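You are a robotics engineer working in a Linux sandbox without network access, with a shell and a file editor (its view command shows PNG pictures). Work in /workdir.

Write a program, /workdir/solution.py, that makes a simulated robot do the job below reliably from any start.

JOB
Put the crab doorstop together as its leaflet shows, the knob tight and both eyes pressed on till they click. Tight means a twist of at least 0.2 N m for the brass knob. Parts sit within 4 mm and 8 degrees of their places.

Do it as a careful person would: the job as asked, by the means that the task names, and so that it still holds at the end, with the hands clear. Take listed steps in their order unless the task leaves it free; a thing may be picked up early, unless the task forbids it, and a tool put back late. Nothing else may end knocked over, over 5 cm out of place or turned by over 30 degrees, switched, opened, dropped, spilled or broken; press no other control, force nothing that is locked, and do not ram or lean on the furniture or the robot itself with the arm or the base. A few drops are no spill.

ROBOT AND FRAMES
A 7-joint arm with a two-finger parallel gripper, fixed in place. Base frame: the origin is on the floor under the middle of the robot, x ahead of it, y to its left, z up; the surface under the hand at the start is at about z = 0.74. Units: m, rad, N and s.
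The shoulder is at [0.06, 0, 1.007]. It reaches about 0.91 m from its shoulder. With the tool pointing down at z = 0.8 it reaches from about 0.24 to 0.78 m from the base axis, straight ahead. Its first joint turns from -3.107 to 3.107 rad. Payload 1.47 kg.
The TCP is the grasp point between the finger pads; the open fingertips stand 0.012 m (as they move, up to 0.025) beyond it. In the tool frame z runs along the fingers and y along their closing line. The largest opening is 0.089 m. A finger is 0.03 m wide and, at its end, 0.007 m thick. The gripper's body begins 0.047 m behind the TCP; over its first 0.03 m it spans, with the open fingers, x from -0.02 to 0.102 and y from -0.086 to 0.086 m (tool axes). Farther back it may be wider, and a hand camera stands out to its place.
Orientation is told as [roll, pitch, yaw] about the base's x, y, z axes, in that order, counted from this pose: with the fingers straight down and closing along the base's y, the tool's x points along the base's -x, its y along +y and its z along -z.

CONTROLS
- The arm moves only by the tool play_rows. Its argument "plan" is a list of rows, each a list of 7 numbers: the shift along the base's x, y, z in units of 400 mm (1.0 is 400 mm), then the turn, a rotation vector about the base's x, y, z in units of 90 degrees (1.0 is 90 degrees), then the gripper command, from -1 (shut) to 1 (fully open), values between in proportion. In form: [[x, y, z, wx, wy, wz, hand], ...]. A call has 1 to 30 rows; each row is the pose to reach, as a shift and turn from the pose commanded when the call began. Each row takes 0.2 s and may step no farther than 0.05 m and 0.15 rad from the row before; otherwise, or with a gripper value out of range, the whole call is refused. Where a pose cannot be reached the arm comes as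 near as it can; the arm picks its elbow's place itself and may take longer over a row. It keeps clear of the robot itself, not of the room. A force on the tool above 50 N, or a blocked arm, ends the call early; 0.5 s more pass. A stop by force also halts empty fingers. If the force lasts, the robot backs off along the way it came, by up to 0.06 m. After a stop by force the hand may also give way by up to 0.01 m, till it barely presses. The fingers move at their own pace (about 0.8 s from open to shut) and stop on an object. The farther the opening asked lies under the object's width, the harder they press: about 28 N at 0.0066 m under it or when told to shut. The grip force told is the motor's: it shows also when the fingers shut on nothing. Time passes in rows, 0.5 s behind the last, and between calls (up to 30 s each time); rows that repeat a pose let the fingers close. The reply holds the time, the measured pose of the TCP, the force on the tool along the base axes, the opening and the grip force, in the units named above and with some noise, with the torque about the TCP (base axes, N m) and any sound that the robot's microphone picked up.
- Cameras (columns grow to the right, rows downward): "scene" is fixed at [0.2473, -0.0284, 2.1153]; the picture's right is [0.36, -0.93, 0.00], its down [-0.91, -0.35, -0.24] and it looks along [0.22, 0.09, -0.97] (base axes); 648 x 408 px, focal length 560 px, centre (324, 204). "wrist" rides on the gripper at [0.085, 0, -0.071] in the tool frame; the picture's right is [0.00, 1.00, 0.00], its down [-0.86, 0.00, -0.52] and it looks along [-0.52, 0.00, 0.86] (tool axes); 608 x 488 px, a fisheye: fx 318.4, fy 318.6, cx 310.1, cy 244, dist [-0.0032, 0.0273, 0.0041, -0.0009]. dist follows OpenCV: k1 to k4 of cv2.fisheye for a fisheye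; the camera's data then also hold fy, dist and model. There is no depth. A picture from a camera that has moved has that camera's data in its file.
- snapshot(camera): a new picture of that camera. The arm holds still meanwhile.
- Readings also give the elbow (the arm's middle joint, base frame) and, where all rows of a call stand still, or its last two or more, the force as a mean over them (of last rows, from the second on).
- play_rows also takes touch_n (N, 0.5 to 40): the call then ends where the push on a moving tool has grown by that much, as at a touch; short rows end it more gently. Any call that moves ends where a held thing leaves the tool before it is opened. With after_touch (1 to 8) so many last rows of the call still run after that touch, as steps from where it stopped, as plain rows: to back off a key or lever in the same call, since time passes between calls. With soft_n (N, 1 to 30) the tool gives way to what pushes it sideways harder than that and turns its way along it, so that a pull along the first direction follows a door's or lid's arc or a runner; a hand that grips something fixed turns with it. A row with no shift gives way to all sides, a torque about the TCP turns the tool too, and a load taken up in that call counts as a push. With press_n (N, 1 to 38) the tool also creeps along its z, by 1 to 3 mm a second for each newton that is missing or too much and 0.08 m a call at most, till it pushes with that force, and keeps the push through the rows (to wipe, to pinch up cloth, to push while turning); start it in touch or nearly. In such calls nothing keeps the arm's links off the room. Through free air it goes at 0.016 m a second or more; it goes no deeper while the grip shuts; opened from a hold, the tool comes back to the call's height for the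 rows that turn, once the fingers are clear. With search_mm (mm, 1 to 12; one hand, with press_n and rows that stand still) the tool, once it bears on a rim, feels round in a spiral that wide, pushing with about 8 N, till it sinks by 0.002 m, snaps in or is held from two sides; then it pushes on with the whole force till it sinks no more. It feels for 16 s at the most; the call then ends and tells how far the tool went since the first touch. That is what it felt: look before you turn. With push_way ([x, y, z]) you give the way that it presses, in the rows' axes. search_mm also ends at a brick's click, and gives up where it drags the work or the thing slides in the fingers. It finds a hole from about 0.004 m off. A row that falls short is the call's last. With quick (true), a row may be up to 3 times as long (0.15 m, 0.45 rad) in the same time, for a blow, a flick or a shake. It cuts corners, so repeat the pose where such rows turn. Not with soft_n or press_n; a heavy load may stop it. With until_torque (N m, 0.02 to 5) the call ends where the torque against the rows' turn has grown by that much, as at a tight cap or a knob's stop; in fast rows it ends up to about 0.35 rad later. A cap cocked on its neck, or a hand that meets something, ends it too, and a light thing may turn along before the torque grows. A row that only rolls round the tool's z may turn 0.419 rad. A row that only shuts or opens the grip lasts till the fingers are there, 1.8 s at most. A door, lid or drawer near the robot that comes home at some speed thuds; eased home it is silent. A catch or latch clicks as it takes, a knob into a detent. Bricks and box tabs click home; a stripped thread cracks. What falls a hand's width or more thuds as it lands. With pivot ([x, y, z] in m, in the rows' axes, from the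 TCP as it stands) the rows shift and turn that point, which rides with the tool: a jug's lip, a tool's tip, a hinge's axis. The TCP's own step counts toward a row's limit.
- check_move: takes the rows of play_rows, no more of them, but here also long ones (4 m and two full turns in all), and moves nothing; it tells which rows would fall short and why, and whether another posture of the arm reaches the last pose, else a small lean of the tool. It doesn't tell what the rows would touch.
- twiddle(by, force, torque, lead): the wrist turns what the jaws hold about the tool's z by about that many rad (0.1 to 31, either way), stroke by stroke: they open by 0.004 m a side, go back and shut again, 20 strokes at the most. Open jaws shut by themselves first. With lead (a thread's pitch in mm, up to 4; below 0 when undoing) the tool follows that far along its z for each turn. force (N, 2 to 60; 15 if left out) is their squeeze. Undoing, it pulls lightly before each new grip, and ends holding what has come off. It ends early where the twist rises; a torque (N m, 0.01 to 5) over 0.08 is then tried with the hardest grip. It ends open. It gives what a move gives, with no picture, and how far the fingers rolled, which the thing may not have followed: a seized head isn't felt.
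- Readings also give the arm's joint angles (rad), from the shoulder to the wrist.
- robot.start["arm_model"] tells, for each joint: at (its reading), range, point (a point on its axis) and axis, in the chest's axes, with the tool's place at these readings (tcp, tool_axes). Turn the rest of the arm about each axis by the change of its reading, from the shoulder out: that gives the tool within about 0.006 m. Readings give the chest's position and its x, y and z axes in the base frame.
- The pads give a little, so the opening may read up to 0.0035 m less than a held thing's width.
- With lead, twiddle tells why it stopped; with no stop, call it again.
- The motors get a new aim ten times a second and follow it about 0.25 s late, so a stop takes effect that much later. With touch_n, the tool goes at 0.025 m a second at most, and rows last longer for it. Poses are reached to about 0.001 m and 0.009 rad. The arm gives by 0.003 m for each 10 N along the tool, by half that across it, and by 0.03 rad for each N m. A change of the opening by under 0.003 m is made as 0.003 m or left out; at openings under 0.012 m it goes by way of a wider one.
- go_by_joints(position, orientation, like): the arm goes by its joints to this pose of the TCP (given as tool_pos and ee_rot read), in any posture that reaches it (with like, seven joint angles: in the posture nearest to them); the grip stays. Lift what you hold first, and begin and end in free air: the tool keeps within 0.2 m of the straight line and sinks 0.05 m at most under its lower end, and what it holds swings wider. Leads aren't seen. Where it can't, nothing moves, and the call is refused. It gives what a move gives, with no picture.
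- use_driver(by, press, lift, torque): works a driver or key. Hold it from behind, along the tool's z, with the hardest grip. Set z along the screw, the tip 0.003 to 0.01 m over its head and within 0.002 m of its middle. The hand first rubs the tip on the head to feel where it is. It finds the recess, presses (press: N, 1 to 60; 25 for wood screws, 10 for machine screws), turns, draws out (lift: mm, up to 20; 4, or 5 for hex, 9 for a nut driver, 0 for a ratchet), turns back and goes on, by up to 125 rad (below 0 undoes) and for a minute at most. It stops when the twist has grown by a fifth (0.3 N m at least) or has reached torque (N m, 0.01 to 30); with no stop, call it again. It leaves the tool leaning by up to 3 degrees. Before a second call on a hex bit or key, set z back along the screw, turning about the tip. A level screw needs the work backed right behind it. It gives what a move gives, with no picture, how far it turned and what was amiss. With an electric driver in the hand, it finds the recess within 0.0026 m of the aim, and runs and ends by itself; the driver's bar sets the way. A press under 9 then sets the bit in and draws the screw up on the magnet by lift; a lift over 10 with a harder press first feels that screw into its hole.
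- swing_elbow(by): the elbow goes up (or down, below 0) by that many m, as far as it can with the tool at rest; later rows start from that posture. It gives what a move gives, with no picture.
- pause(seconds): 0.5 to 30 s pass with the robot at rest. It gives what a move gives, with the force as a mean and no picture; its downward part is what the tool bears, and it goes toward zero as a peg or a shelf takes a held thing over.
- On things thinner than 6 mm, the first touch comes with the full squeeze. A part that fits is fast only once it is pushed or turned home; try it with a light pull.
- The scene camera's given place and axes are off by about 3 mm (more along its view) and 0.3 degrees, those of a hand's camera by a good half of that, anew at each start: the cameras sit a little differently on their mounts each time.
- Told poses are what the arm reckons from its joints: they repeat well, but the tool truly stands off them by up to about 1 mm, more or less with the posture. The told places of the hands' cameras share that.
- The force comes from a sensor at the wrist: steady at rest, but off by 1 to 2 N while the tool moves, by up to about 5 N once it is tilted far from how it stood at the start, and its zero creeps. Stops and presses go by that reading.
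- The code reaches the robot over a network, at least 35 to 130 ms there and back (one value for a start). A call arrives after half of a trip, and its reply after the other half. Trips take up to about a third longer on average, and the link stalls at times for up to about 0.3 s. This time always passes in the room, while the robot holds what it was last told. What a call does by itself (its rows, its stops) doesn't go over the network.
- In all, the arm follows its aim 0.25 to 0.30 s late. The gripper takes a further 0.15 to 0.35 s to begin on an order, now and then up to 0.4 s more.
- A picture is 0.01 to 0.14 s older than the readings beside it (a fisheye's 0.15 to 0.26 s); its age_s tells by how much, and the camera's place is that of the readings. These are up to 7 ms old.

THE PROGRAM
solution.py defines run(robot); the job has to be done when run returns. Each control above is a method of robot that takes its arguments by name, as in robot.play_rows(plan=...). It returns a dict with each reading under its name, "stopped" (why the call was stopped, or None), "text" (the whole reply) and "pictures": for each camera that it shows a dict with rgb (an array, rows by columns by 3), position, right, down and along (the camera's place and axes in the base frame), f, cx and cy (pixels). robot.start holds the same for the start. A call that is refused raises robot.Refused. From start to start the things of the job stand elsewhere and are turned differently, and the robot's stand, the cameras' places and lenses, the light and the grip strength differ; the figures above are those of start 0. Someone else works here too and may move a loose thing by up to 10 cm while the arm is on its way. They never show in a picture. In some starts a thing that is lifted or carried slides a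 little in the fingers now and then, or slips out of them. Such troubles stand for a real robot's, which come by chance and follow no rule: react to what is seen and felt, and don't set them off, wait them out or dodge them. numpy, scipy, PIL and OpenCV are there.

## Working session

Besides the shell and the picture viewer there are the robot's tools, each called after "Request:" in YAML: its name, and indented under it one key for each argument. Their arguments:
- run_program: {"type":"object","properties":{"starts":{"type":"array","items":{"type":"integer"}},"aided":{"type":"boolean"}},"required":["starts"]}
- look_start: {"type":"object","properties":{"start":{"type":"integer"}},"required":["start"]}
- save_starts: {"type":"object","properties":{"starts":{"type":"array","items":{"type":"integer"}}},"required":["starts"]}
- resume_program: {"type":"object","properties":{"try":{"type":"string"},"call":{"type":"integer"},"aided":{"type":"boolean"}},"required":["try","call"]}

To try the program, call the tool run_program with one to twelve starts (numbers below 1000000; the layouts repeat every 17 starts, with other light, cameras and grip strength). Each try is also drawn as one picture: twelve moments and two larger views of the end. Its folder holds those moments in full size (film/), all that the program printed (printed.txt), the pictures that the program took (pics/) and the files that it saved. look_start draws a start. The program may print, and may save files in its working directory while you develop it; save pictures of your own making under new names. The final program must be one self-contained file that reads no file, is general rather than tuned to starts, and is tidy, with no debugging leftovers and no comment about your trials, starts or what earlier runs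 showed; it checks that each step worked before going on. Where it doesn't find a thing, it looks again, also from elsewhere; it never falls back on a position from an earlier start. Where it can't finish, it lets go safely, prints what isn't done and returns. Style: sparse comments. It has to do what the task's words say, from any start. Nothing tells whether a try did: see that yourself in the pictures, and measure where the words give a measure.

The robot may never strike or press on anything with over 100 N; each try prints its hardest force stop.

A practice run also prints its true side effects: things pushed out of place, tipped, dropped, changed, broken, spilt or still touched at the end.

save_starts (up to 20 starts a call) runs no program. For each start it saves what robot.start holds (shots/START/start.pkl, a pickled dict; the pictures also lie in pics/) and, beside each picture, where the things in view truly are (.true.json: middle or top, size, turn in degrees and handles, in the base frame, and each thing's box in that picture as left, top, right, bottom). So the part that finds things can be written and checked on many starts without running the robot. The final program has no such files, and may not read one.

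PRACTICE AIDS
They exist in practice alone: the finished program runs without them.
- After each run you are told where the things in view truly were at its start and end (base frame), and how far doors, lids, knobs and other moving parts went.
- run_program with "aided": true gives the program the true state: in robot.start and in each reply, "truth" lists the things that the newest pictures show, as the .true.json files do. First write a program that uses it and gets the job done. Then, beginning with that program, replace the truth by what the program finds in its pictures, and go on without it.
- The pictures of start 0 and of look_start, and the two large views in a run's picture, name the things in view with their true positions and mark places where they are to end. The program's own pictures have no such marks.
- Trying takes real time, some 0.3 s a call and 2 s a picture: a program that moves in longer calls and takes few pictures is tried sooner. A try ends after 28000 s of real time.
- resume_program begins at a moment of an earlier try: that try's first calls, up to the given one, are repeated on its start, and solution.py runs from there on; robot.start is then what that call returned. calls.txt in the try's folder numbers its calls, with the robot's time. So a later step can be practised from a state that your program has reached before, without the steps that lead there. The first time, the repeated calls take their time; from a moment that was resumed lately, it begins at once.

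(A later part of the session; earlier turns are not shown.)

```bash
cd /workdir; cat src/b_see.py
```

```text
# ---------------------------------------------------------------- seeing

# log(red / green) and log(blue / green), less those of the table's wood
COLOURS = {'wood': (0.03, -0.05), 'belly': (-0.145, 0.17), 'paper': (-0.22, 0.36), 'shell': (-0.32, -0.15),
           'knob': (0.07, -0.75), 'leg': (-0.62, 0.75), 'paddle': (0.42, -0.55), 'pincer': (0.8, 0.17),
           'teal': (-0.8, 0.2)}
GLOSSY = {'paddle': (0.34, -0.1), 'pincer': (0.45, 0.2), 'shell': (-0.28, 0.02)}
LABEL = {name: k for k, name in enumerate([*COLOURS, 'eye', 'shade'])}
LOOKS_AS_BIG_AS = {'leg': 1500, 'paddle': 1800, 'pincer': 2500, 'shell': 14000, 'knob': 800, 'eye': 280}
GRIPPER_ROW = 432


def log_colour(rgb):
    level = np.log(cv2.GaussianBlur(rgb.astype(np.float32), (0, 0), 0.8) + 6)
    return np.dstack([level[..., 0] - level[..., 1], level[..., 2] - level[..., 1], level[..., 1]])


class View:
    """One picture of the wrist camera."""

    def __init__(self, picture, gap, wood, mount_error):
        self.rgb = picture['rgb']
        self.told = np.eye(4)
        axes = np.array([picture['right'], picture['down'], picture['along']], float).T
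        self.told[:3, :3] = Rotation.from_matrix(axes).as_matrix()
        self.told[:3, 3] = np.array(picture['position']) * 1000 - (0, 0, TABLE)
        self.frame = self.told @ mount_error
        self.tool = self.told @ inv(CAMERA_MOUNT)
        self.fingers = hand(self.tool, gap)[0]
        self.load = []
        self.focal = np.array([picture['f'], picture['fy']])
        self.centre = np.array([picture['cx'], picture['cy']])
        self.bend = np.r_[picture['dist'][::-1], 1]
        self.size = np.array(self.rgb.shape[1::-1])
        colour = log_colour(self.rgb)
        chroma = colour[..., :2] - wood
        misfit = [((chroma - c) ** 2).sum(-1) for c in np.float32([*COLOURS.values(), *GLOSSY.values()])]
        self.labels = np.array([LABEL[name] for name in (*COLOURS, *GLOSSY)])[np.argmin(misfit, 0)]
        woody = colour[..., 2][self.labels == LABEL['wood']]
        level = np.percentile(woody if woody.size > 2000 else colour[..., 2], 70)
        self.dark = dark = level - colour[..., 2]
        grey = np.isin(self.labels, (LABEL['belly'], LABEL['paper']))
        shade = (grey & (dark > 0.6)) | ((self.labels == LABEL['wood']) & (dark > 0.8))
        blackness = dark + 1.2 * (chroma[..., 1] - chroma[..., 0])
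        peak = cv2.dilate(cv2.erode(np.where(shade, blackness, 0), np.ones((3, 3))), np.ones((19, 19)))
        self.labels[shade] = LABEL['shade']
        self.labels[shade & (peak > 1.3) & (np.maximum(dark, blackness) > 0.55 * np.minimum(peak, 2))] = LABEL['eye']
        self.image = cv2.GaussianBlur(self.rgb.astype(np.float32), (0, 0), 0.6) * np.float32(110 / np.exp(level))

    @property
    def eye(self):
        return self.frame[:3, 3]

    def project(self, points):
        local = (points - self.eye) @ self.frame[:3, :3]
        side = np.hypot(local[..., 0], local[..., 1]) + 1e-9
        angle = np.arctan2(side, local[..., 2])
        return local[..., :2] * (angle * np.polyval(self.bend, angle ** 2) / side)[..., None] * self.focal + self.centre

    def unproject(self, pixels, height):
        flat = (np.asarray(pixels, float) - self.centre) / self.focal
        angle = radius = norm(flat, axis=-1, keepdims=True) + 1e-9
        for _ in range(8):
            angle = radius / np.polyval(self.bend, angle ** 2)
        ray = np.concatenate([flat * np.sin(angle) / radius, np.cos(angle)], -1) @ self.frame[:3, :3].T
        return self.eye + ray * (height - self.eye[2]) / np.minimum(ray[..., 2:], -1e-3)

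    def within(self, pixels, border=4):
        return ((pixels > border).all(-1) & (pixels[..., 0] < self.size[0] - 1 - border)
                & (pixels[..., 1] < GRIPPER_ROW) & (norm(pixels - self.centre, axis=-1) < 340))

    def lookup(self, layer, pixels):
        index = np.clip(pixels.round().astype(int), 0, self.size - 1)
        return layer[index[..., 1], index[..., 0]]

    def silhouette(self, things, origin=(0, 0), size=None):
        mask = np.zeros((self.size if size is None else size)[::-1], np.uint8)
        for thing in things:
            for corners in [thing.shape.cloud] if thing.kind == 'leaflet' else thing.shape.corners:
                pixels = np.int32((self.project(moved(thing.pose, corners)) - origin) * 8)
                cv2.fillConvexPoly(mask, cv2.convexHull(pixels), 1, shift=3)
        return mask

    def hidden(self, points, things, margin):
        hidden = np.zeros(len(points), bool)
        rays = points - self.eye
        length = norm(rays, axis=1)
        for thing in things:
            to_middle = thing.middle - self.eye
            along = np.clip(rays @ to_middle / length ** 2, 0, 1)
            near = ~hidden & (norm(rays * along[:, None] - to_middle, axis=1) < thing.shape.radius + 2)
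            if near.any():
                back = inv(thing.pose)
                hidden[near] = thing.shape.hides(moved(back, points[near]), moved(back, self.eye), margin)
        return hidden

    def edges(self, thing, others):
        """The ends of the thing's edges that show here, in its own frame."""
        shape = thing.shape
        sight = moved(inv(thing.pose), self.eye) - shape.ends.mean(1)
        facing = (shape.faces @ (sight / norm(sight, axis=1)[:, None])[..., None])[..., 0]
        ends = shape.ends[np.where(shape.smooth, facing.prod(1) < 0,
                                   (facing.max(1) > 0.05) & (abs(facing).min(1) > 0.06))]
        pixels = self.project(moved(thing.pose, ends))
        ends = ends[self.within(pixels).all(1) & (norm(pixels[:, 0] - pixels[:, 1], axis=1) > 1.5)]
        probes = moved(thing.pose, np.array([[0.8, 0.2], [0.2, 0.8]]) @ ends).reshape(-1, 3)
        hidden = self.hidden(probes, [thing], -0.2) | self.hidden(probes, [self.fingers, *others], 0.6)
        return ends[~hidden.reshape(-1, 2).any(1)]

    def across(self, ends):
        """Unit normals and lengths of edges, in the picture."""
        pixels = self.project(ends)
        way = pixels[:, 1] - pixels[:, 0]
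        length = norm(way, axis=1) + 1e-9
        return way[:, ::-1] * (-1, 1) / length[:, None], length

    def measure(self, ends, reach):
        """Where the picture has each edge, within reach pixels: point, normal, weight, offset."""
        normal, length = self.across(ends)
        t = np.linspace(0.15, 0.85, 5)
        pixels = self.project(np.c_[1 - t, t] @ ends)
        steps = np.arange(-reach - 1, reach + 1.01, 0.25)
        grid = np.float32(pixels[:, :, None] + normal[:, None, None] * steps[:, None]).reshape(-1, len(steps), 2)
        profile = cv2.remap(self.image, grid, None, cv2.INTER_CUBIC, borderMode=cv2.BORDER_REPLICATE)
        profile = profile.reshape(len(ends), len(t), -1, 3).mean(1)
        slope, steps = norm(profile[:, 4:] - profile[:, :-4], axis=2), steps[3:-3]
        before, here, after = slope[:, :-2], slope[:, 1:-1], slope[:, 2:]
        merit = ((here > before) & (here >= after)) * here * np.exp(-0.5 * (steps / (0.8 * reach)) ** 2)
        best = np.arange(len(ends)), merit.argmax(1)
        a, b, c = before[best], here[best], after[best]
        found = merit[best] > 2
        offset = steps[best[1]] + found * 0.125 * (a - c) / np.minimum(a - 2 * b + c, -1e-6)
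        weight = found * np.sqrt(np.minimum(length, 12) / 12) * b / (b + 8)
        return pixels[:, 2] + normal * offset[:, None], normal, weight, np.where(found & (b > 3), offset, 99)

    def structure(self):
        dx, dy = (cv2.Sobel(self.image, cv2.CV_32F, k, 1 - k) / 8 for k in (1, 0))
        return cv2.GaussianBlur(np.dstack([(dx * dx).sum(2), (dx * dy).sum(2), (dy * dy).sum(2)]), (0, 0), 1.3)

    def shows(self, thing, others):
        """The share of the thing's edges that are there, and of its outline that has its colour."""
        ends = self.edges(thing, others)
        if len(ends) < 6:
            return 0.0, 0.0
        edges = np.mean(abs(self.measure(moved(thing.pose, ends), 2)[3]) < 1.1)
        inside = np.argwhere(cv2.erode(self.silhouette([thing])[:GRIPPER_ROW], np.ones((3, 3))))[:, ::-1]
        inside = inside[::len(inside) // 300 + 1]
        inside = inside[~self.hidden(self.unproject(inside, thing.middle[2]), [self.fingers, *others], 1)]
        colour = np.mean(self.lookup(self.labels, inside) == LABEL.get(thing.kind, 0)) if len(inside) else 0.0
        return float(edges), float(colour)


def fit(views, thing, others, place, spread, reaches, guess=None):
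    """Least squares on edges. place(x) gives the thing's pose in each view; spread is x's prior."""
    x = np.zeros(len(spread)) if guess is None else guess
    for reach in reaches:
        seen = []
        for k, (view, frame) in enumerate(zip(views, place(x))):
            ends = view.edges(thing.at(frame), others)
            if len(ends):
                seen.append((k, ends.mean(1), *view.measure(moved(frame, ends), reach)[:3]))
        if not seen:
            break

        def errors(y):
            frames = place(y)
            return np.concatenate([((views[k].project(moved(frames[k], points)) - pixels) * normal).sum(1) * weight
                                   for k, points, pixels, normal, weight in seen]) / 0.25

        error = errors(x)
        slope = np.array([(errors(x + step) - error) / 0.01 for step in np.eye(len(x)) * 0.01]).T
        change = np.zeros(len(x))
        for _ in range(8):
            trust = 1 / (1 + ((error + slope @ change) / max(1, reach / 2)) ** 2)
            change = -np.linalg.solve((slope.T * trust) @ slope + np.diag(spread ** -2.0),
                                      (slope.T * trust) @ error + x / spread ** 2)
        x = x + change
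    return x


def search(view, thing, others, about, spread):
    """The offset, in the frame about, that brings the thing's edges best onto the picture's."""
    ends = moved(thing.pose, view.edges(thing, others))
    best = np.zeros((1, 6))
    if len(ends) < 6:
        return best[0]
    ends = ends[::len(ends) // 120 + 1]
    nx, ny = view.across(ends)[0].T
    points = moved(inv(about), ends.mean(1))
    draws = np.random.default_rng(0).normal(size=(1500, 6))
    for scale in (1, 0.3, 0.1):
        offsets = np.vstack([best, np.resize(best, draws.shape) + draws * spread * scale])
        frames = about @ poses(offsets)
        pixels = view.project(points @ frames[:, :3, :3].transpose(0, 2, 1) + frames[:, None, :3, 3])
        xx, xy, yy = np.moveaxis(view.lookup(view.structure, pixels), -1, 0)
        across = np.maximum(xx * nx ** 2 + 2 * xy * nx * ny + yy * ny ** 2, 0)
        strength = np.maximum(np.sqrt(across) - np.sqrt(np.maximum(xx + yy - across, 0)), 0)
        merit = (strength / (strength + 4)).mean(1) - 0.004 * ((offsets / spread) ** 2).sum(1)
        best = offsets[np.argsort(-merit)[:10]]
    return best[0]


def locate(view, thing, others, spread, about=None):
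    """The thing, at the pose near its present one that matches the picture."""
    spread = np.array(spread, float)
    if about is None:
        about = pose(*thing.middle, rz=heading(thing.pose))
    local = inv(about) @ thing.pose

    def place(x):
        return [about @ pose(*x) @ local]

    guess = search(view, thing, others, about, spread)
    return thing.at(place(fit([view], thing, others, place, spread, (4, 2.5, 1.5, 1.5), guess))[0])


def recognise(view, thing, others, spreads, about=None):
    """The thing as this picture has it, sought ever more widely; None if it is not there."""
    merit, best = 0.5, None
    for spread in spreads:
        found = locate(view, thing, others, spread, about)
        edges, colour = view.shows(found, others)
        if colour > 0.35 and edges > merit + 0.08:
            merit, best = edges, found
        if merit > 0.75:
            break
    return best


def match(view, mask, thing, pixel, reach):
    """Slides the thing's silhouette over a mask, about a pixel: the best score and its pose."""
    frame = pose(*(view.unproject(pixel, thing.middle[2]) - thing.middle)) @ thing.pose
    thing = thing.at(frame)
    outline = view.project(moved(frame, np.vstack(thing.shape.corners)))
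    origin = np.floor(outline.min(0)).astype(int) - 6
    size = np.ceil(outline.max(0)).astype(int) + 7 - origin
    inner = view.silhouette([thing], origin, size)
    border = cv2.dilate(inner, np.ones((9, 9))) - cv2.dilate(inner, np.ones((3, 3)))
    template = np.float32(inner / inner.sum() - 0.7 * border / border.sum())
    shift = np.float32([[1, 0, reach - origin[0]], [0, 1, reach - origin[1]]])
    scores = cv2.matchTemplate(cv2.warpAffine(mask, shift, tuple(size + 2 * reach)), template, cv2.TM_CCORR)
    _, score, _, corner = cv2.minMaxLoc(scores)
    pixel = pixel + np.array(corner) - reach
    return score, pixel, pose(*(view.unproject(pixel, thing.middle[2]) - thing.middle)) @ frame


def spot(view, kind, rest, others):
    """Every thing of this kind that a picture from above shows in this resting pose, with its score."""
    covered = cv2.dilate(view.silhouette([view.fingers, *view.load]), np.ones((13, 13)))
    covered |= view.silhouette([t for t in others if t.kind in (kind, 'leaflet') or kind == 'eye'])
    mask = np.float32((view.labels == LABEL[kind]) & (covered == 0))
    mask[GRIPPER_ROW:] = 0
    shape = shape_of(kind)
    guesses = [Thing(kind, pose(rz=yaw) @ rest) for yaw in ([0] if kind in ROUND else range(0, 360, 10))]
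    left = cv2.morphologyEx(np.uint8(mask), cv2.MORPH_OPEN, np.ones((4, 4)))
    found = []
    for _ in range(25):
        count, blobs, stats, centres = cv2.connectedComponentsWithStats(left)
        if count < 2:
            break
        k = 1 + stats[1:, cv2.CC_STAT_AREA].argmax()
        blob, pixel = blobs == k, centres[k]
        left[blob] = 0
        where = view.unproject(pixel, 15)
        radius = shape.radius * view.focal[0] / norm(where - view.eye)
        if not on_bench(where) or not 0.06 < blob.sum() / radius ** 2 < 4:
            continue
        for reach in (0.5, 0.15):
            tried = sorted((match(view, mask, guess, pixel, int(reach * radius) + 2) for guess in guesses),
                           key=lambda result: -result[0])
            pixel = tried[0][1]
        rivals = []
        for score, _, frame in tried:
            if score > max(0.45, tried[0][0] - 0.2) and all(apart(frame, r)[1] > 60 for _, r in rivals):
                rivals.append((score, frame))
        ranked = []
        for score, frame in rivals[:3]:
            thing = locate(view, Thing(kind, frame), others, (2.5, 2.5, 0.01, 0.01, 0.01, 4))
            edges, colour = view.shows(thing, others)
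            ranked.append((min(edges, colour + 0.2) + 0.3 * score, thing))
        merit, thing = max(ranked, key=lambda result: result[0], default=(0, None))
        if merit > 0.82:
            found.append((merit, thing))
            taken = cv2.dilate(view.silhouette([thing]), np.ones((5, 5))) > 0
            mask[taken] = 0
            left[taken] = 0
            if (blob & taken).any():
                left[blob & ~taken] = 1
    return found


def evidence(view, kind, others):
    """Per pixel: 1 where the kind's colour is not accounted for, -1 where it cannot be, else near 0."""
    alike = view.silhouette([t for t in others if t.kind in (kind, 'leaflet')])
    layer = np.where(view.labels == LABEL[kind], 1.0 - cv2.dilate(alike, np.ones((3, 3))),
                     0.7 * view.silhouette([t for t in others if t.kind != 'board']) - 1)
    blind = cv2.dilate(view.silhouette([view.fingers, *view.load]), np.ones((13, 13))) > 0
    blind |= ~view.within(np.dstack(np.meshgrid(*map(np.arange, view.size))))
    return np.float32(np.where(blind, 0, layer))


def patches(view, kind, others):
    """Where a picture has unaccounted patches of the kind's colour, and how odd they would be for the part."""
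    mask = cv2.morphologyEx(np.uint8(evidence(view, kind, others) > 0.5), cv2.MORPH_OPEN, np.ones((4, 4)))
    count, blobs, stats, centres = cv2.connectedComponentsWithStats(mask)
    for k in range(1, count):
        place = view.unproject(centres[k], 15)
        size = stats[k, cv2.CC_STAT_AREA] * (norm(place - view.eye) / view.focal[0]) ** 2 / LOOKS_AS_BIG_AS[kind]
        if on_bench(place) and 0.1 < size < 4:
            paleness = max(0, 1.3 - np.median(view.dark[blobs == k])) if kind == 'eye' else 0
            yield place, abs(math.log(size)) + 5 * paleness


def likely_poses(views, layers, kind, near):
    """Poses in which a part near this place would show its colour where the pictures have it."""
    def support(places):
        return np.mean([view.lookup(layer, view.project(places)) for view, layer in zip(views, layers)], 0)

    def score(frames):
        placed = points @ frames[:, :3, :3].transpose(0, 2, 1) + frames[:, None, :3, 3]
        return support(placed).mean(1) + 0.05 * np.minimum(placed[..., 2].min(1) + 1, 0)

    shape, rng = shape_of(kind), np.random.default_rng(0)
    reach = shape.radius + 16
    room = np.mgrid[-reach:reach:3, -reach:reach:3, 2:80:3].reshape(3, -1).T + (*near[:2], 0)
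    room = room[support(room) > 0.6]
    if len(room) < 10:
        return
    points = shape.middle + rng.uniform(-1, 1, (60000, 3)) * np.ptp(shape.cloud, axis=0) / 2
    points = points[abs(shape.distance(points) + 1) < 0.6][:150]
    centre = points.mean(0)
    families = [(np.array([pose(rz=yaw) @ rest for yaw in range(0, 360, 10)]), np.array([1, 1, 0, 0, 0, 1]), 2)
                for rest in RESTS[kind]]
    families.append((poses(np.c_[np.zeros((5000, 3)), Rotation.random(5000, 0).as_rotvec() / DEG]), np.ones(6), 8))
    for frames, free, count in families:
        frames[:, :3, 3] += (room.mean(0) - frames[:, :3, :3] @ centre - frames[:, :3, 3]) * free[:3]
        frames = frames[np.argsort(-score(frames))[:6 * count]]
        for scale in (6, 6, 4, 4, 3, 3, 2, 2, 1, 1):
            steps = np.vstack([np.zeros(6), rng.normal(size=(40, 6))]) * free * scale * (1, 1, 1, 2, 2, 2)
            trials = np.array([nudged(frame, centre, steps) for frame in frames])
            frames = trials[np.arange(len(frames)), score(trials.reshape(-1, 4, 4)).reshape(len(frames), -1).argmax(1)]
        rivals = []
        for frame in frames[np.argsort(-score(frames))]:
            possible = kind != 'shell' or tilt(frame) < 60
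            if possible and len(rivals) < count and all(unlike(kind, frame, rival) for rival in rivals):
                rivals.append(frame)
                yield frame, free


def seek(views, kind, near, others):
    """A part that lies about in any way, from several pictures of it; None if it is not there."""
    def overlap(view, layer, thing):
        inside = view.silhouette([thing]) > 0
        around = cv2.dilate(np.uint8(inside), np.ones((15, 15))) > inside
        hits = (layer[inside] > 0.5).sum()
        return hits / (hits + 1 - layer[inside].clip(max=0).sum() + (layer[around] > 0.5).sum())

    def bore(view, thing):
        """The knob's outline is much the same either way up, but its dark bore tells."""
        if kind != 'knob' or moved(inv(thing.pose), view.eye)[2] > -60:
            return 0
        darkness = view.lookup(view.dark, view.project(moved(thing.pose, np.vstack([(0, 0, 0), ring(7, 7, 0)]))))
        return 0.25 if darkness[0] > np.median(darkness) + 0.4 else -0.25

    def settle(frame, free):
        def place(x):
            return [nudged(frame, centre, x[None])[0]] * len(views)

        x = fit(views, Thing(kind, frame), others, place, free * (3, 3, 3, 6, 6, 6) + 0.01, (6, 4, 2.5, 1.5, 1.5))
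        thing = Thing(kind, place(x)[0])
        merit = np.mean([view.shows(thing, others)[0] + overlap(view, layer, thing) + bore(view, thing)
                         for view, layer in zip(views, layers)])
        return merit / 2 + 0.02 * (free.sum() < 6), thing

    layers = [cv2.GaussianBlur(evidence(view, kind, others), (0, 0), 1.0) for view in views]
    centre, rng = shape_of(kind).middle, np.random.default_rng(0)
    ranked = [settle(frame, free) for frame, free in likely_poses(views, layers, kind, near)]
    for count in (3, 2, 1):
        ranked = sorted(ranked, key=lambda result: -result[0])[:count]
        for k, (_, thing) in enumerate(ranked):
            starts = nudged(thing.pose, centre, rng.normal(size=(5, 6)) * (1.5, 1.5, 3, 5, 5, 3))
            ranked[k] = max([ranked[k]] + [settle(start, np.ones(6)) for start in starts], key=lambda result: result[0])
    if not ranked or ranked[0][0] < 0.72:
        return None
    return rested(ranked[0][1])


def on_bench(point):
    return 250 < point[0] < 950 and -420 < point[1] < 475


class Ground:
    """A chart of where the table is bare or bears only known things."""
    CELL = 4
    SPOTS = np.moveaxis(np.mgrid[300:900:CELL, -440:520:CELL, 0:1], 0, -1)[:, :, 0]

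    def __init__(self, views, things):
        known = np.zeros(self.SPOTS.shape[:2], bool)
        for view in views:
            covered = cv2.dilate(view.silhouette(things), np.ones((9, 9))) > 0
            pixels = view.project(self.SPOTS)
            known |= view.within(pixels) & view.lookup(covered | (view.labels == LABEL['wood']), pixels)
        self.known = cv2.medianBlur(np.uint8(known), 3)

    def cells(self, points):
        return ((points[..., :2] - self.SPOTS[0, 0, :2]) / self.CELL).round().astype(np.int32)

    def lookup(self, chart, points):
        cells = np.clip(self.cells(points), 0, np.array(chart.shape) - 1)
        return chart[cells[..., 0], cells[..., 1]]

    def gaps(self, things):
        """A chart of the distance to these things and to unknown ground."""
        free = self.known.copy()
        free[[0, -1]] = free[:, [0, -1]] = 0
        for thing in things:
            for corners in thing.shape.corners:
                cv2.fillConvexPoly(free, cv2.convexHull(self.cells(moved(thing.pose, corners))[:, ::-1]), 0)
        return cv2.distanceTransform(free, cv2.DIST_L2, 5) * self.CELL


def find_leaflet(views):
    """The leaflet's stand, from the line where paper meets wood."""
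    points = []
    for view in views:
        paper = cv2.morphologyEx(np.uint8(view.labels == LABEL['paper']), cv2.MORPH_OPEN, np.ones((5, 5)))
        rim = cv2.dilate(paper, np.ones((3, 3))) > paper
        rim &= cv2.dilate(np.uint8(view.labels == LABEL['wood']), np.ones((7, 7))) > 0
        pixels = np.argwhere(rim)[:, ::-1]
        points.append(view.unproject(pixels[view.within(pixels)], 0))
    points = np.vstack(points)
    points = points[(abs(points[:, 0] - 800) < 300) & (abs(points[:, 1]) < 450)]
    best = np.zeros((0, 3)), None
    for yaw in np.arange(-40, 40, 0.5):
        local = moved(pose(rz=-yaw), points)
        counts, stops = np.histogram(local[:, 0], np.arange(300, 1300, 1.5))
        line = local[abs(local[:, 0] - stops[np.convolve(counts, np.ones(3), 'same').argmax()] - 0.75) < 2.5]
        if len(line) > len(best[0]):
            best = line, yaw
    line, yaw = best
    if len(line) < 150:
        return None
    return Thing('leaflet', pose(rz=yaw) @ pose(np.median(line[:, 0]), np.percentile(line[:, 1], (2, 98)).mean()))


def racked(part):
    return part.kind in LIMBS and tilt(part.pose) < 5 and abs(part.pose[2, 3] - RAIL) < 2.5


def find_boards(limbs, views, others):
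    """The peg boards under these limbs. Where end pins are empty, the board's own edges decide."""
    boards = []
    while limbs:
        hubs = moved(inv(limbs[0].pose), [limb.pose[:3, 3] for limb in limbs])
        row = (abs(hubs[:, 0]) < 6 + 0.15 * abs(hubs[:, 1])) & (abs(hubs[:, 1]) < 4.4 * PIN_PITCH)
        group = [limb for limb, inside in zip(limbs, row) if inside]
        limbs = [limb for limb, inside in zip(limbs, row) if not inside]
        pins = (hubs[row, 1] / PIN_PITCH).round()
        hubs = np.array([limb.pose[:3, 3] for limb in group])
        way = np.mean([limb.pose[:3, 0] for limb in group], 0) + 0.3 * np.cross((pins - pins.mean()) @ hubs, (0, 0, 1)) / 35
        frame = pose(*hubs.mean(0)[:2], rz=math.atan2(way[1], way[0]) / DEG)
        options = [Thing('board', frame @ pose(y=(middle - pins.mean()) * PIN_PITCH))
                   for middle in np.arange(pins.max() - 2, pins.min() + 3)]
        view = min(views, key=lambda v: norm(v.eye - frame[:3, 3]))
        boards += sorted(options, key=lambda board: -view.shows(board, others)[0])[:1]
    return boards


def calibrate(views, belly):
    """The error of the camera's mounting, and the belly's pose, from views all round the belly."""
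    def place(x):
        frame = belly.pose @ pose(x[6], x[7], rz=x[8])
        return [view.frame @ inv(view.told @ pose(*x[:6])) @ pose(*slack) @ frame
                for view, slack in zip(views, x[9:].reshape(-1, 3))]

    def errors(x):
        now = [view.project(moved(frame, marks)) for view, frame in zip(views, place(x))]
        return np.r_[np.ravel(now) - np.ravel(pixels), x / spread]

    spread = np.r_[2, 2, 3, 0.3, 0.3, 0.3, 5, 5, 3, np.full(3 * len(views), 0.3)]
    marks = ring(80, 56, PLATE, 8)
    pixels = [view.project(moved(locate(view, belly, [], (4, 4, 2, 0.2, 0.2, 2)).pose, marks)) for view in views]
    x = least_squares(errors, np.zeros(len(spread)), loss='soft_l1').x
    x = fit(views, belly, [], place, spread, (4, 3, 2, 1.5, 1.5), x)
    return pose(*x[:6]), belly.pose @ pose(x[6], x[7], rz=x[8])
```

```bash
cd /workdir; cat src/a_geo.py
```

```text
"""Puts the crab doorstop together, guided by the wrist camera and the force sensor.

Lengths are in mm and angles in degrees. Poses are 4 x 4 matrices in the base frame, with
heights counted from the table top.
"""
import contextlib
import functools
import itertools
import math
import re

import cv2
import numpy as np
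from numpy.linalg import inv, norm
from scipy.optimize import least_squares
from scipy.spatial import ConvexHull
from scipy.spatial.transform import Rotation

TABLE = 740.0
DEG = math.pi / 180


class Trouble(Exception):
    """A step did not work."""


# ---------------------------------------------------------------- geometry

def pose(x=0.0, y=0.0, z=0.0, rx=0.0, ry=0.0, rz=0.0):
    return poses(np.array([[x, y, z, rx, ry, rz]], float))[0]


def poses(steps):
    out = np.tile(np.eye(4), (len(steps), 1, 1))
    out[:, :3, :3] = Rotation.from_rotvec(steps[:, 3:] * DEG).as_matrix()
    out[:, :3, 3] = steps[:, :3]
    return out


def moved(frame, points):
    return np.asarray(points, float) @ frame[:3, :3].T + frame[:3, 3]


def raised(frame, height):
    return pose(z=height) @ frame


def backed(tool, distance):
    return tool @ pose(z=-distance)


def nudged(frame, centre, steps):
    """The pose after each of these shifts and turns about a point of its own, along the base's axes."""
    about = pose(*moved(frame, centre))
    return about @ poses(steps) @ inv(about) @ frame


def heading(frame):
    return math.atan2(frame[1, 0], frame[0, 0]) / DEG


def tilt(frame):
    return math.acos(np.clip(frame[2, 2], -1, 1)) / DEG


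def levelled(frame):
    return pose(*frame[:2, 3], rz=heading(frame))


def apart(a, b):
    """Distance and angle between two poses."""
    return norm(a[:3, 3] - b[:3, 3]), Rotation.from_matrix(a[:3, :3].T @ b[:3, :3]).magnitude() / DEG


def ring(a, b, z, count=16, at=(0, 0)):
    t = np.arange(count) * 2 * math.pi / count
    return np.c_[at[0] + a * np.cos(t), at[1] + b * np.sin(t), np.full(count, float(z))]


def square(half, z):
    return np.array([[half, -half, z], [half, half, z], [-half, half, z], [-half, -half, z]], float)


def box(xs, ys, zs):
    return np.array(list(itertools.product(xs, ys, zs)), float)


def turned(profile, count=16, at=(0, 0)):
    return np.vstack([ring(r, r, z, count, at) for r, z in profile])


def slab(outline, half):
    return np.array([(x, y, z) for x, z in outline for y in (-half, half)], float)


class Shape:
    """A union of convex pieces, with the edges that a camera can see on it."""

    def __init__(self, pieces, rims=(), crease=25, floor=-99):
        hulls = [ConvexHull(piece) for piece in pieces]
        self.corners = [hull.points[hull.vertices] for hull in hulls]
        self.planes = [np.unique(hull.equations.round(5), axis=0) for hull in hulls]
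        every = np.vstack(self.corners)
        self.middle = (every.min(0) + every.max(0)) / 2
        self.radius = norm(every - self.middle, axis=1).max()
        edges, cloud = [], [every]
        for k, hull in enumerate(hulls):
            own = np.vstack([self.cut(*edge) for edge in self.hull_edges(hull)])
            centres = own[:, :2].mean(1)
            cloud.append(centres)
            keep = centres[:, 2] > floor
            for other in self.planes[:k] + self.planes[k + 1:]:
                keep &= (centres @ other[:, :3].T + other[:, 3]).max(1) > 0.05
            edges.append(own[keep])
        for rim, up in rims:
            normal = np.array([0.0, 0.0, up])
            edges += [self.cut(a, b, normal, normal) for a, b in zip(rim, np.roll(rim, -1, 0))]
        edges = np.vstack(edges)
        self.ends, self.faces = edges[:, :2], edges[:, 2:]
        bend = (self.faces[:, 0] * self.faces[:, 1]).sum(1)
        self.smooth = (bend > math.cos(crease * DEG)) & (bend < 1)
        cloud = np.vstack(cloud)
        self.cloud = cloud[np.unique((cloud / 4).round(), axis=0, return_index=True)[1]]

    @staticmethod
    def hull_edges(hull):
        normals = hull.equations[:, :3]
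        for i, neighbours in enumerate(hull.neighbors):
            for k, j in enumerate(neighbours):
                if i < j and normals[i] @ normals[j] < 0.9999:
                    yield *hull.points[np.delete(hull.simplices[i], k)], normals[i], normals[j]

    @staticmethod
    def cut(a, b, face, other_face):
        stops = np.linspace(a, b, math.ceil(norm(b - a) / 6.5) + 1)
        return np.array([(p, q, face, other_face) for p, q in zip(stops, stops[1:])])

    def distance(self, points):
        """Signed distance, a little short near corners."""
        return np.min([(points @ p[:, :3].T + p[:, 3]).max(-1) for p in self.planes], 0)

    def hides(self, points, eye, margin):
        hidden = np.zeros(len(points), bool)
        for plane in self.planes:
            room = margin - points @ plane[:, :3].T - plane[:, 3]
            rate = (eye - points) @ plane[:, :3].T + 1e-12
            t = room / rate
            hidden |= np.where(rate < 0, t, 0).max(1, initial=0) < np.where(rate > 0, t, 1).min(1, initial=1)
        return hidden


class Thing:
    def __init__(self, kind, frame, shape=None):
        self.kind, self.pose = kind, frame
        self.shape = shape or shape_of(kind)
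        self.seat = None

    @property
    def middle(self):
        return moved(self.pose, self.shape.middle)

    @property
    def cloud(self):
        return moved(self.pose, self.shape.cloud)

    @property
    def bottom(self):
        return self.cloud[:, 2].min()

    def at(self, frame):
        return Thing(self.kind, frame, self.shape)

    def distance(self, points):
        return self.shape.distance(moved(inv(self.pose), points))


def clearance(things, others, enough=30.0):
    """The smallest gap between two groups of things."""
    least = enough
    for a, b in itertools.product(things, others):
        if norm(a.middle - b.middle) < a.shape.radius + b.shape.radius + least:
            least = min(least, b.distance(a.cloud).min(), a.distance(b.cloud).min())
    return least


# ---------------------------------------------------------------- the parts and the hand

PLATE = 16.0
PEG_TOP = 28.9
STUD_TOP = 70.0
EYE_HEIGHT = 25.3
THREAD_PITCH = 1.25
RAIL = 22.0
PIN_PITCH = 35.0
PEGS = [('leg', 59, -23, -25), ('leg', 67, 1, 2), ('leg', 57, 25, 28),
        ('paddle', 33, 40, 60), ('pincer', 34, -40, -62)]
LIMB_SEATS = [(kind, pose(side * x, y, PLATE, rz=way if side > 0 else 180 - way))
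              for kind, x, y, way in PEGS for side in (1, -1)]
SHELL_SEAT = pose(z=30)
KNOB_SEAT = pose(z=55)
EYE_SEATS = [pose(side * 17, -42, 42.8) for side in (1, -1)]
ROUND = ('knob', 'eye')

# Thickness, then the side view in convex pieces, from the middle of the hub's underside.
LIMBS = {
    'leg': (12, [[(8, 0), (31.5, 0), (30, 14), (8, 14)],
                 [(31.5, 0), (52.5, 21.3), (51.9, 38.7), (30, 14)],
                 [(52.5, 21.3), (68.3, 7.9), (80.8, 13.8), (58.4, 37.1), (51.9, 38.7)],
                 [(68.3, 7.9), (78.5, -16), (84, -16), (80.8, 13.8)]]),
    'paddle': (12, [[(8, 0), (31, 0), (30.8, 13.8), (8, 13.8)],
                    [(31, 0), (38.3, 3.6), (38.7, 17.4), (30.8, 13.8)],
                    [(38.3, 3.6), (50, -16), (67.5, -16), (81.1, 2.3), (77.3, 21.1), (71.4, 26.6),
                     (52.4, 28.7), (38.7, 17.4)]]),
    'pincer': (14, [[(8, 0), (27.1, 0), (34.3, 13.8), (8, 13.8)],
                    [(27.1, 0), (40.1, -16), (59.4, -16), (83.8, -5.4), (83.3, 8.4), (70.4, 18.5),
                     (34.3, 13.8)],
                    [(83.8, -5.4), (103.9, 13.4), (83.3, 8.4)],
                    [(34.3, 13.8), (70.4, 18.5), (81, 31.7), (83.7, 45.6), (53.8, 41.2)],
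                    [(81, 31.7), (101.6, 29.3), (83.7, 45.6)]]),
}
SHELL_OUTLINE = [(0, -57), (33, -54.4), (60.6, -42.5), (82.3, -15.5), (81.9, 8.2), (63.9, 36),
                 (35.9, 55), (0, 57.9)]

# How a part can rest on the table, the upright pose first.
ON_ITS_SIDE = [pose(z=8.2, ry=1.4) @ pose(rx=side * 90) for side in (1, -1)]
RESTS = {'leg': [pose(z=1.5, ry=-10.5), *ON_ITS_SIDE], 'paddle': [pose(z=2.1, ry=-15.4), *ON_ITS_SIDE],
         'pincer': [pose(z=16), *ON_ITS_SIDE], 'shell': [pose()],
         'knob': [pose(), pose(z=15.5, rx=90), pose(z=23, rx=180)], 'eye': [pose(), pose(z=5.9, rx=84)]}


def unlike(kind, a, b):
    """Whether two poses of a part differ much, its symmetry aside."""
    return a[:3, 2] @ b[:3, 2] < 0.9 or (kind not in ROUND and a[:3, 0] @ b[:3, 0] < 0.9)


def rested(part):
    """The part in the resting pose that it is close to, if any, and never under the table."""
    frame = raised(part.pose, max(0, -part.bottom))
    if part.kind in ROUND:
        frame = frame @ pose(rz=math.atan2(-frame[2, 0], frame[2, 1]) / DEG)
    for rest in RESTS[part.kind]:
        level = pose(rz=heading(frame)) @ rest
        shift = moved(frame, part.shape.middle) - moved(level, part.shape.middle)
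        if abs(shift[2]) < 2.5 and apart(level, frame)[1] < (10 if part.kind in ROUND else 4):
            return part.at(pose(*shift[:2]) @ level)
    return part.at(frame)


@functools.cache
def shape_of(kind):
    if kind in LIMBS:
        thickness, pieces = LIMBS[kind]
        hub = box((-8, 8), (-8, 8), (0, 14))
        return Shape([hub] + [slab(piece, thickness / 2) for piece in pieces],
                     [(square(4.35, 14), 1), (square(4.35, 0), -1)])
    if kind == 'belly':
        peg = np.vstack([square(4.05, 0), square(4.05, 10.3), square(2.85, PEG_TOP - PLATE)])
        return Shape([np.vstack([ring(80, 56, 0, 20), ring(80, 56, PLATE, 20)]),
                      turned([(4, PLATE), (4, 68), (3, STUD_TOP)]),
                      turned([(3, PLATE), (3, 43)], at=(0, 30))]
                     + [moved(seat, peg) for _, seat in LIMB_SEATS], crease=40, floor=PLATE - 1)
    if kind == 'shell':
        edge = [(s * x, y, z) for x, y in SHELL_OUTLINE for s in (1, -1) for z in (0, 4)]
        pieces = [np.vstack([edge, ring(40, 32, 11)]),
                  np.vstack([ring(26, 19.1, 10, 24), ring(26, 19.1, 21.9, 24), ring(22, 16, 25, 24)])]
        for s in (1, -1):
            pieces += [np.array([(s * x, y, z) for x, y in ((103, -8.5), (78, -3), (78, -18.5))
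                                 for z in (0, 4)]),
                       turned([(6.3, 5), (6.3, 11.5)], 12, (s * 17, -42)),
                       turned([(2.2, 11.5), (2.2, 20.5)], 12, (s * 17, -42))]
        return Shape(pieces, [(ring(4.45, 4.45, 25, 12), 1), (ring(3.55, 3.55, 11.1, 8, (0, 30)), 1)], 35)
    if kind == 'knob':
        head = turned([(15.6, 4), (15.6, 17), (11, 21.2), (5.5, 22.5), (1, 23)], 24)
        return Shape([turned([(10, 0), (10, 4)], 12), head], [(ring(4, 4, 0, 8), -1), (ring(15.6, 15.6, 17, 24), 1)], 120)
    if kind == 'eye':
        ball = [(8 * math.cos(a * DEG), 17.3 + 8 * math.sin(a * DEG)) for a in np.linspace(-50, 84, 10)]
        return Shape([turned([(6.3, 0), (6.3, 12)], 20), turned(ball, 20)], crease=120)
    if kind == 'board':
        return Shape([box((-15, 111), (-88, 88), (0, 6)), box((-11, 10), (-88, 88), (0, RAIL))]
                     + [turned([(2.5, RAIL), (2.5, 30)], 8, (0, PIN_PITCH * k)) for k in range(-2, 3)])
    return Shape([np.vstack([box((0, 190), (-212, 212), (0,)), box((154,), (-212, 212), (267,))])])


FINGERS_DOWN = pose(ry=180)
CAMERA_MOUNT = np.array([[0, -0.8554, -0.518, 85.4], [1, 0, 0, 0], [0, -0.518, 0.8554, -70.5], [0, 0, 0, 1]])
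FULL_OPENING = 89.0


def fingertip(gap):
    """How far the fingertips stand beyond the TCP."""
    return 23.5 - 11.5 * ((gap - 8) / 81) ** 2


@functools.cache
def hand_shapes(gap):
    """The fingers and the gripper's body at this opening."""
    inner, tip = gap / 2, fingertip(gap)
    finger = np.vstack([box((-15, 15), (inner, inner + thick), (tip - back,))
                        for back, thick in ((0, 7), (18, 13), (45, 17))])
    knuckle = np.vstack([box((-17, 17), (inner + 3, inner + 20), (tip - 40,)),
                         box((-20, 20), (inner + 3, inner + 44), (-47,))])
    fingers = Shape([piece * (1, side, 1) for piece in (finger, knuckle) for side in (1, -1)])
    wide = max(inner + 44, 62)
    body = Shape([box((-20, 20), (-wide, wide), (-77, -47)), box((20, 102), (-28, 28), (-120, -47)),
                  box((-45, 45), (-62, 62), (-150, -77)), box((-55, 55), (-55, 55), (-300, -150))])
    return fingers, body


def hand(tool, gap):
    return [Thing('hand', tool, shape) for shape in hand_shapes(round(gap))]
```

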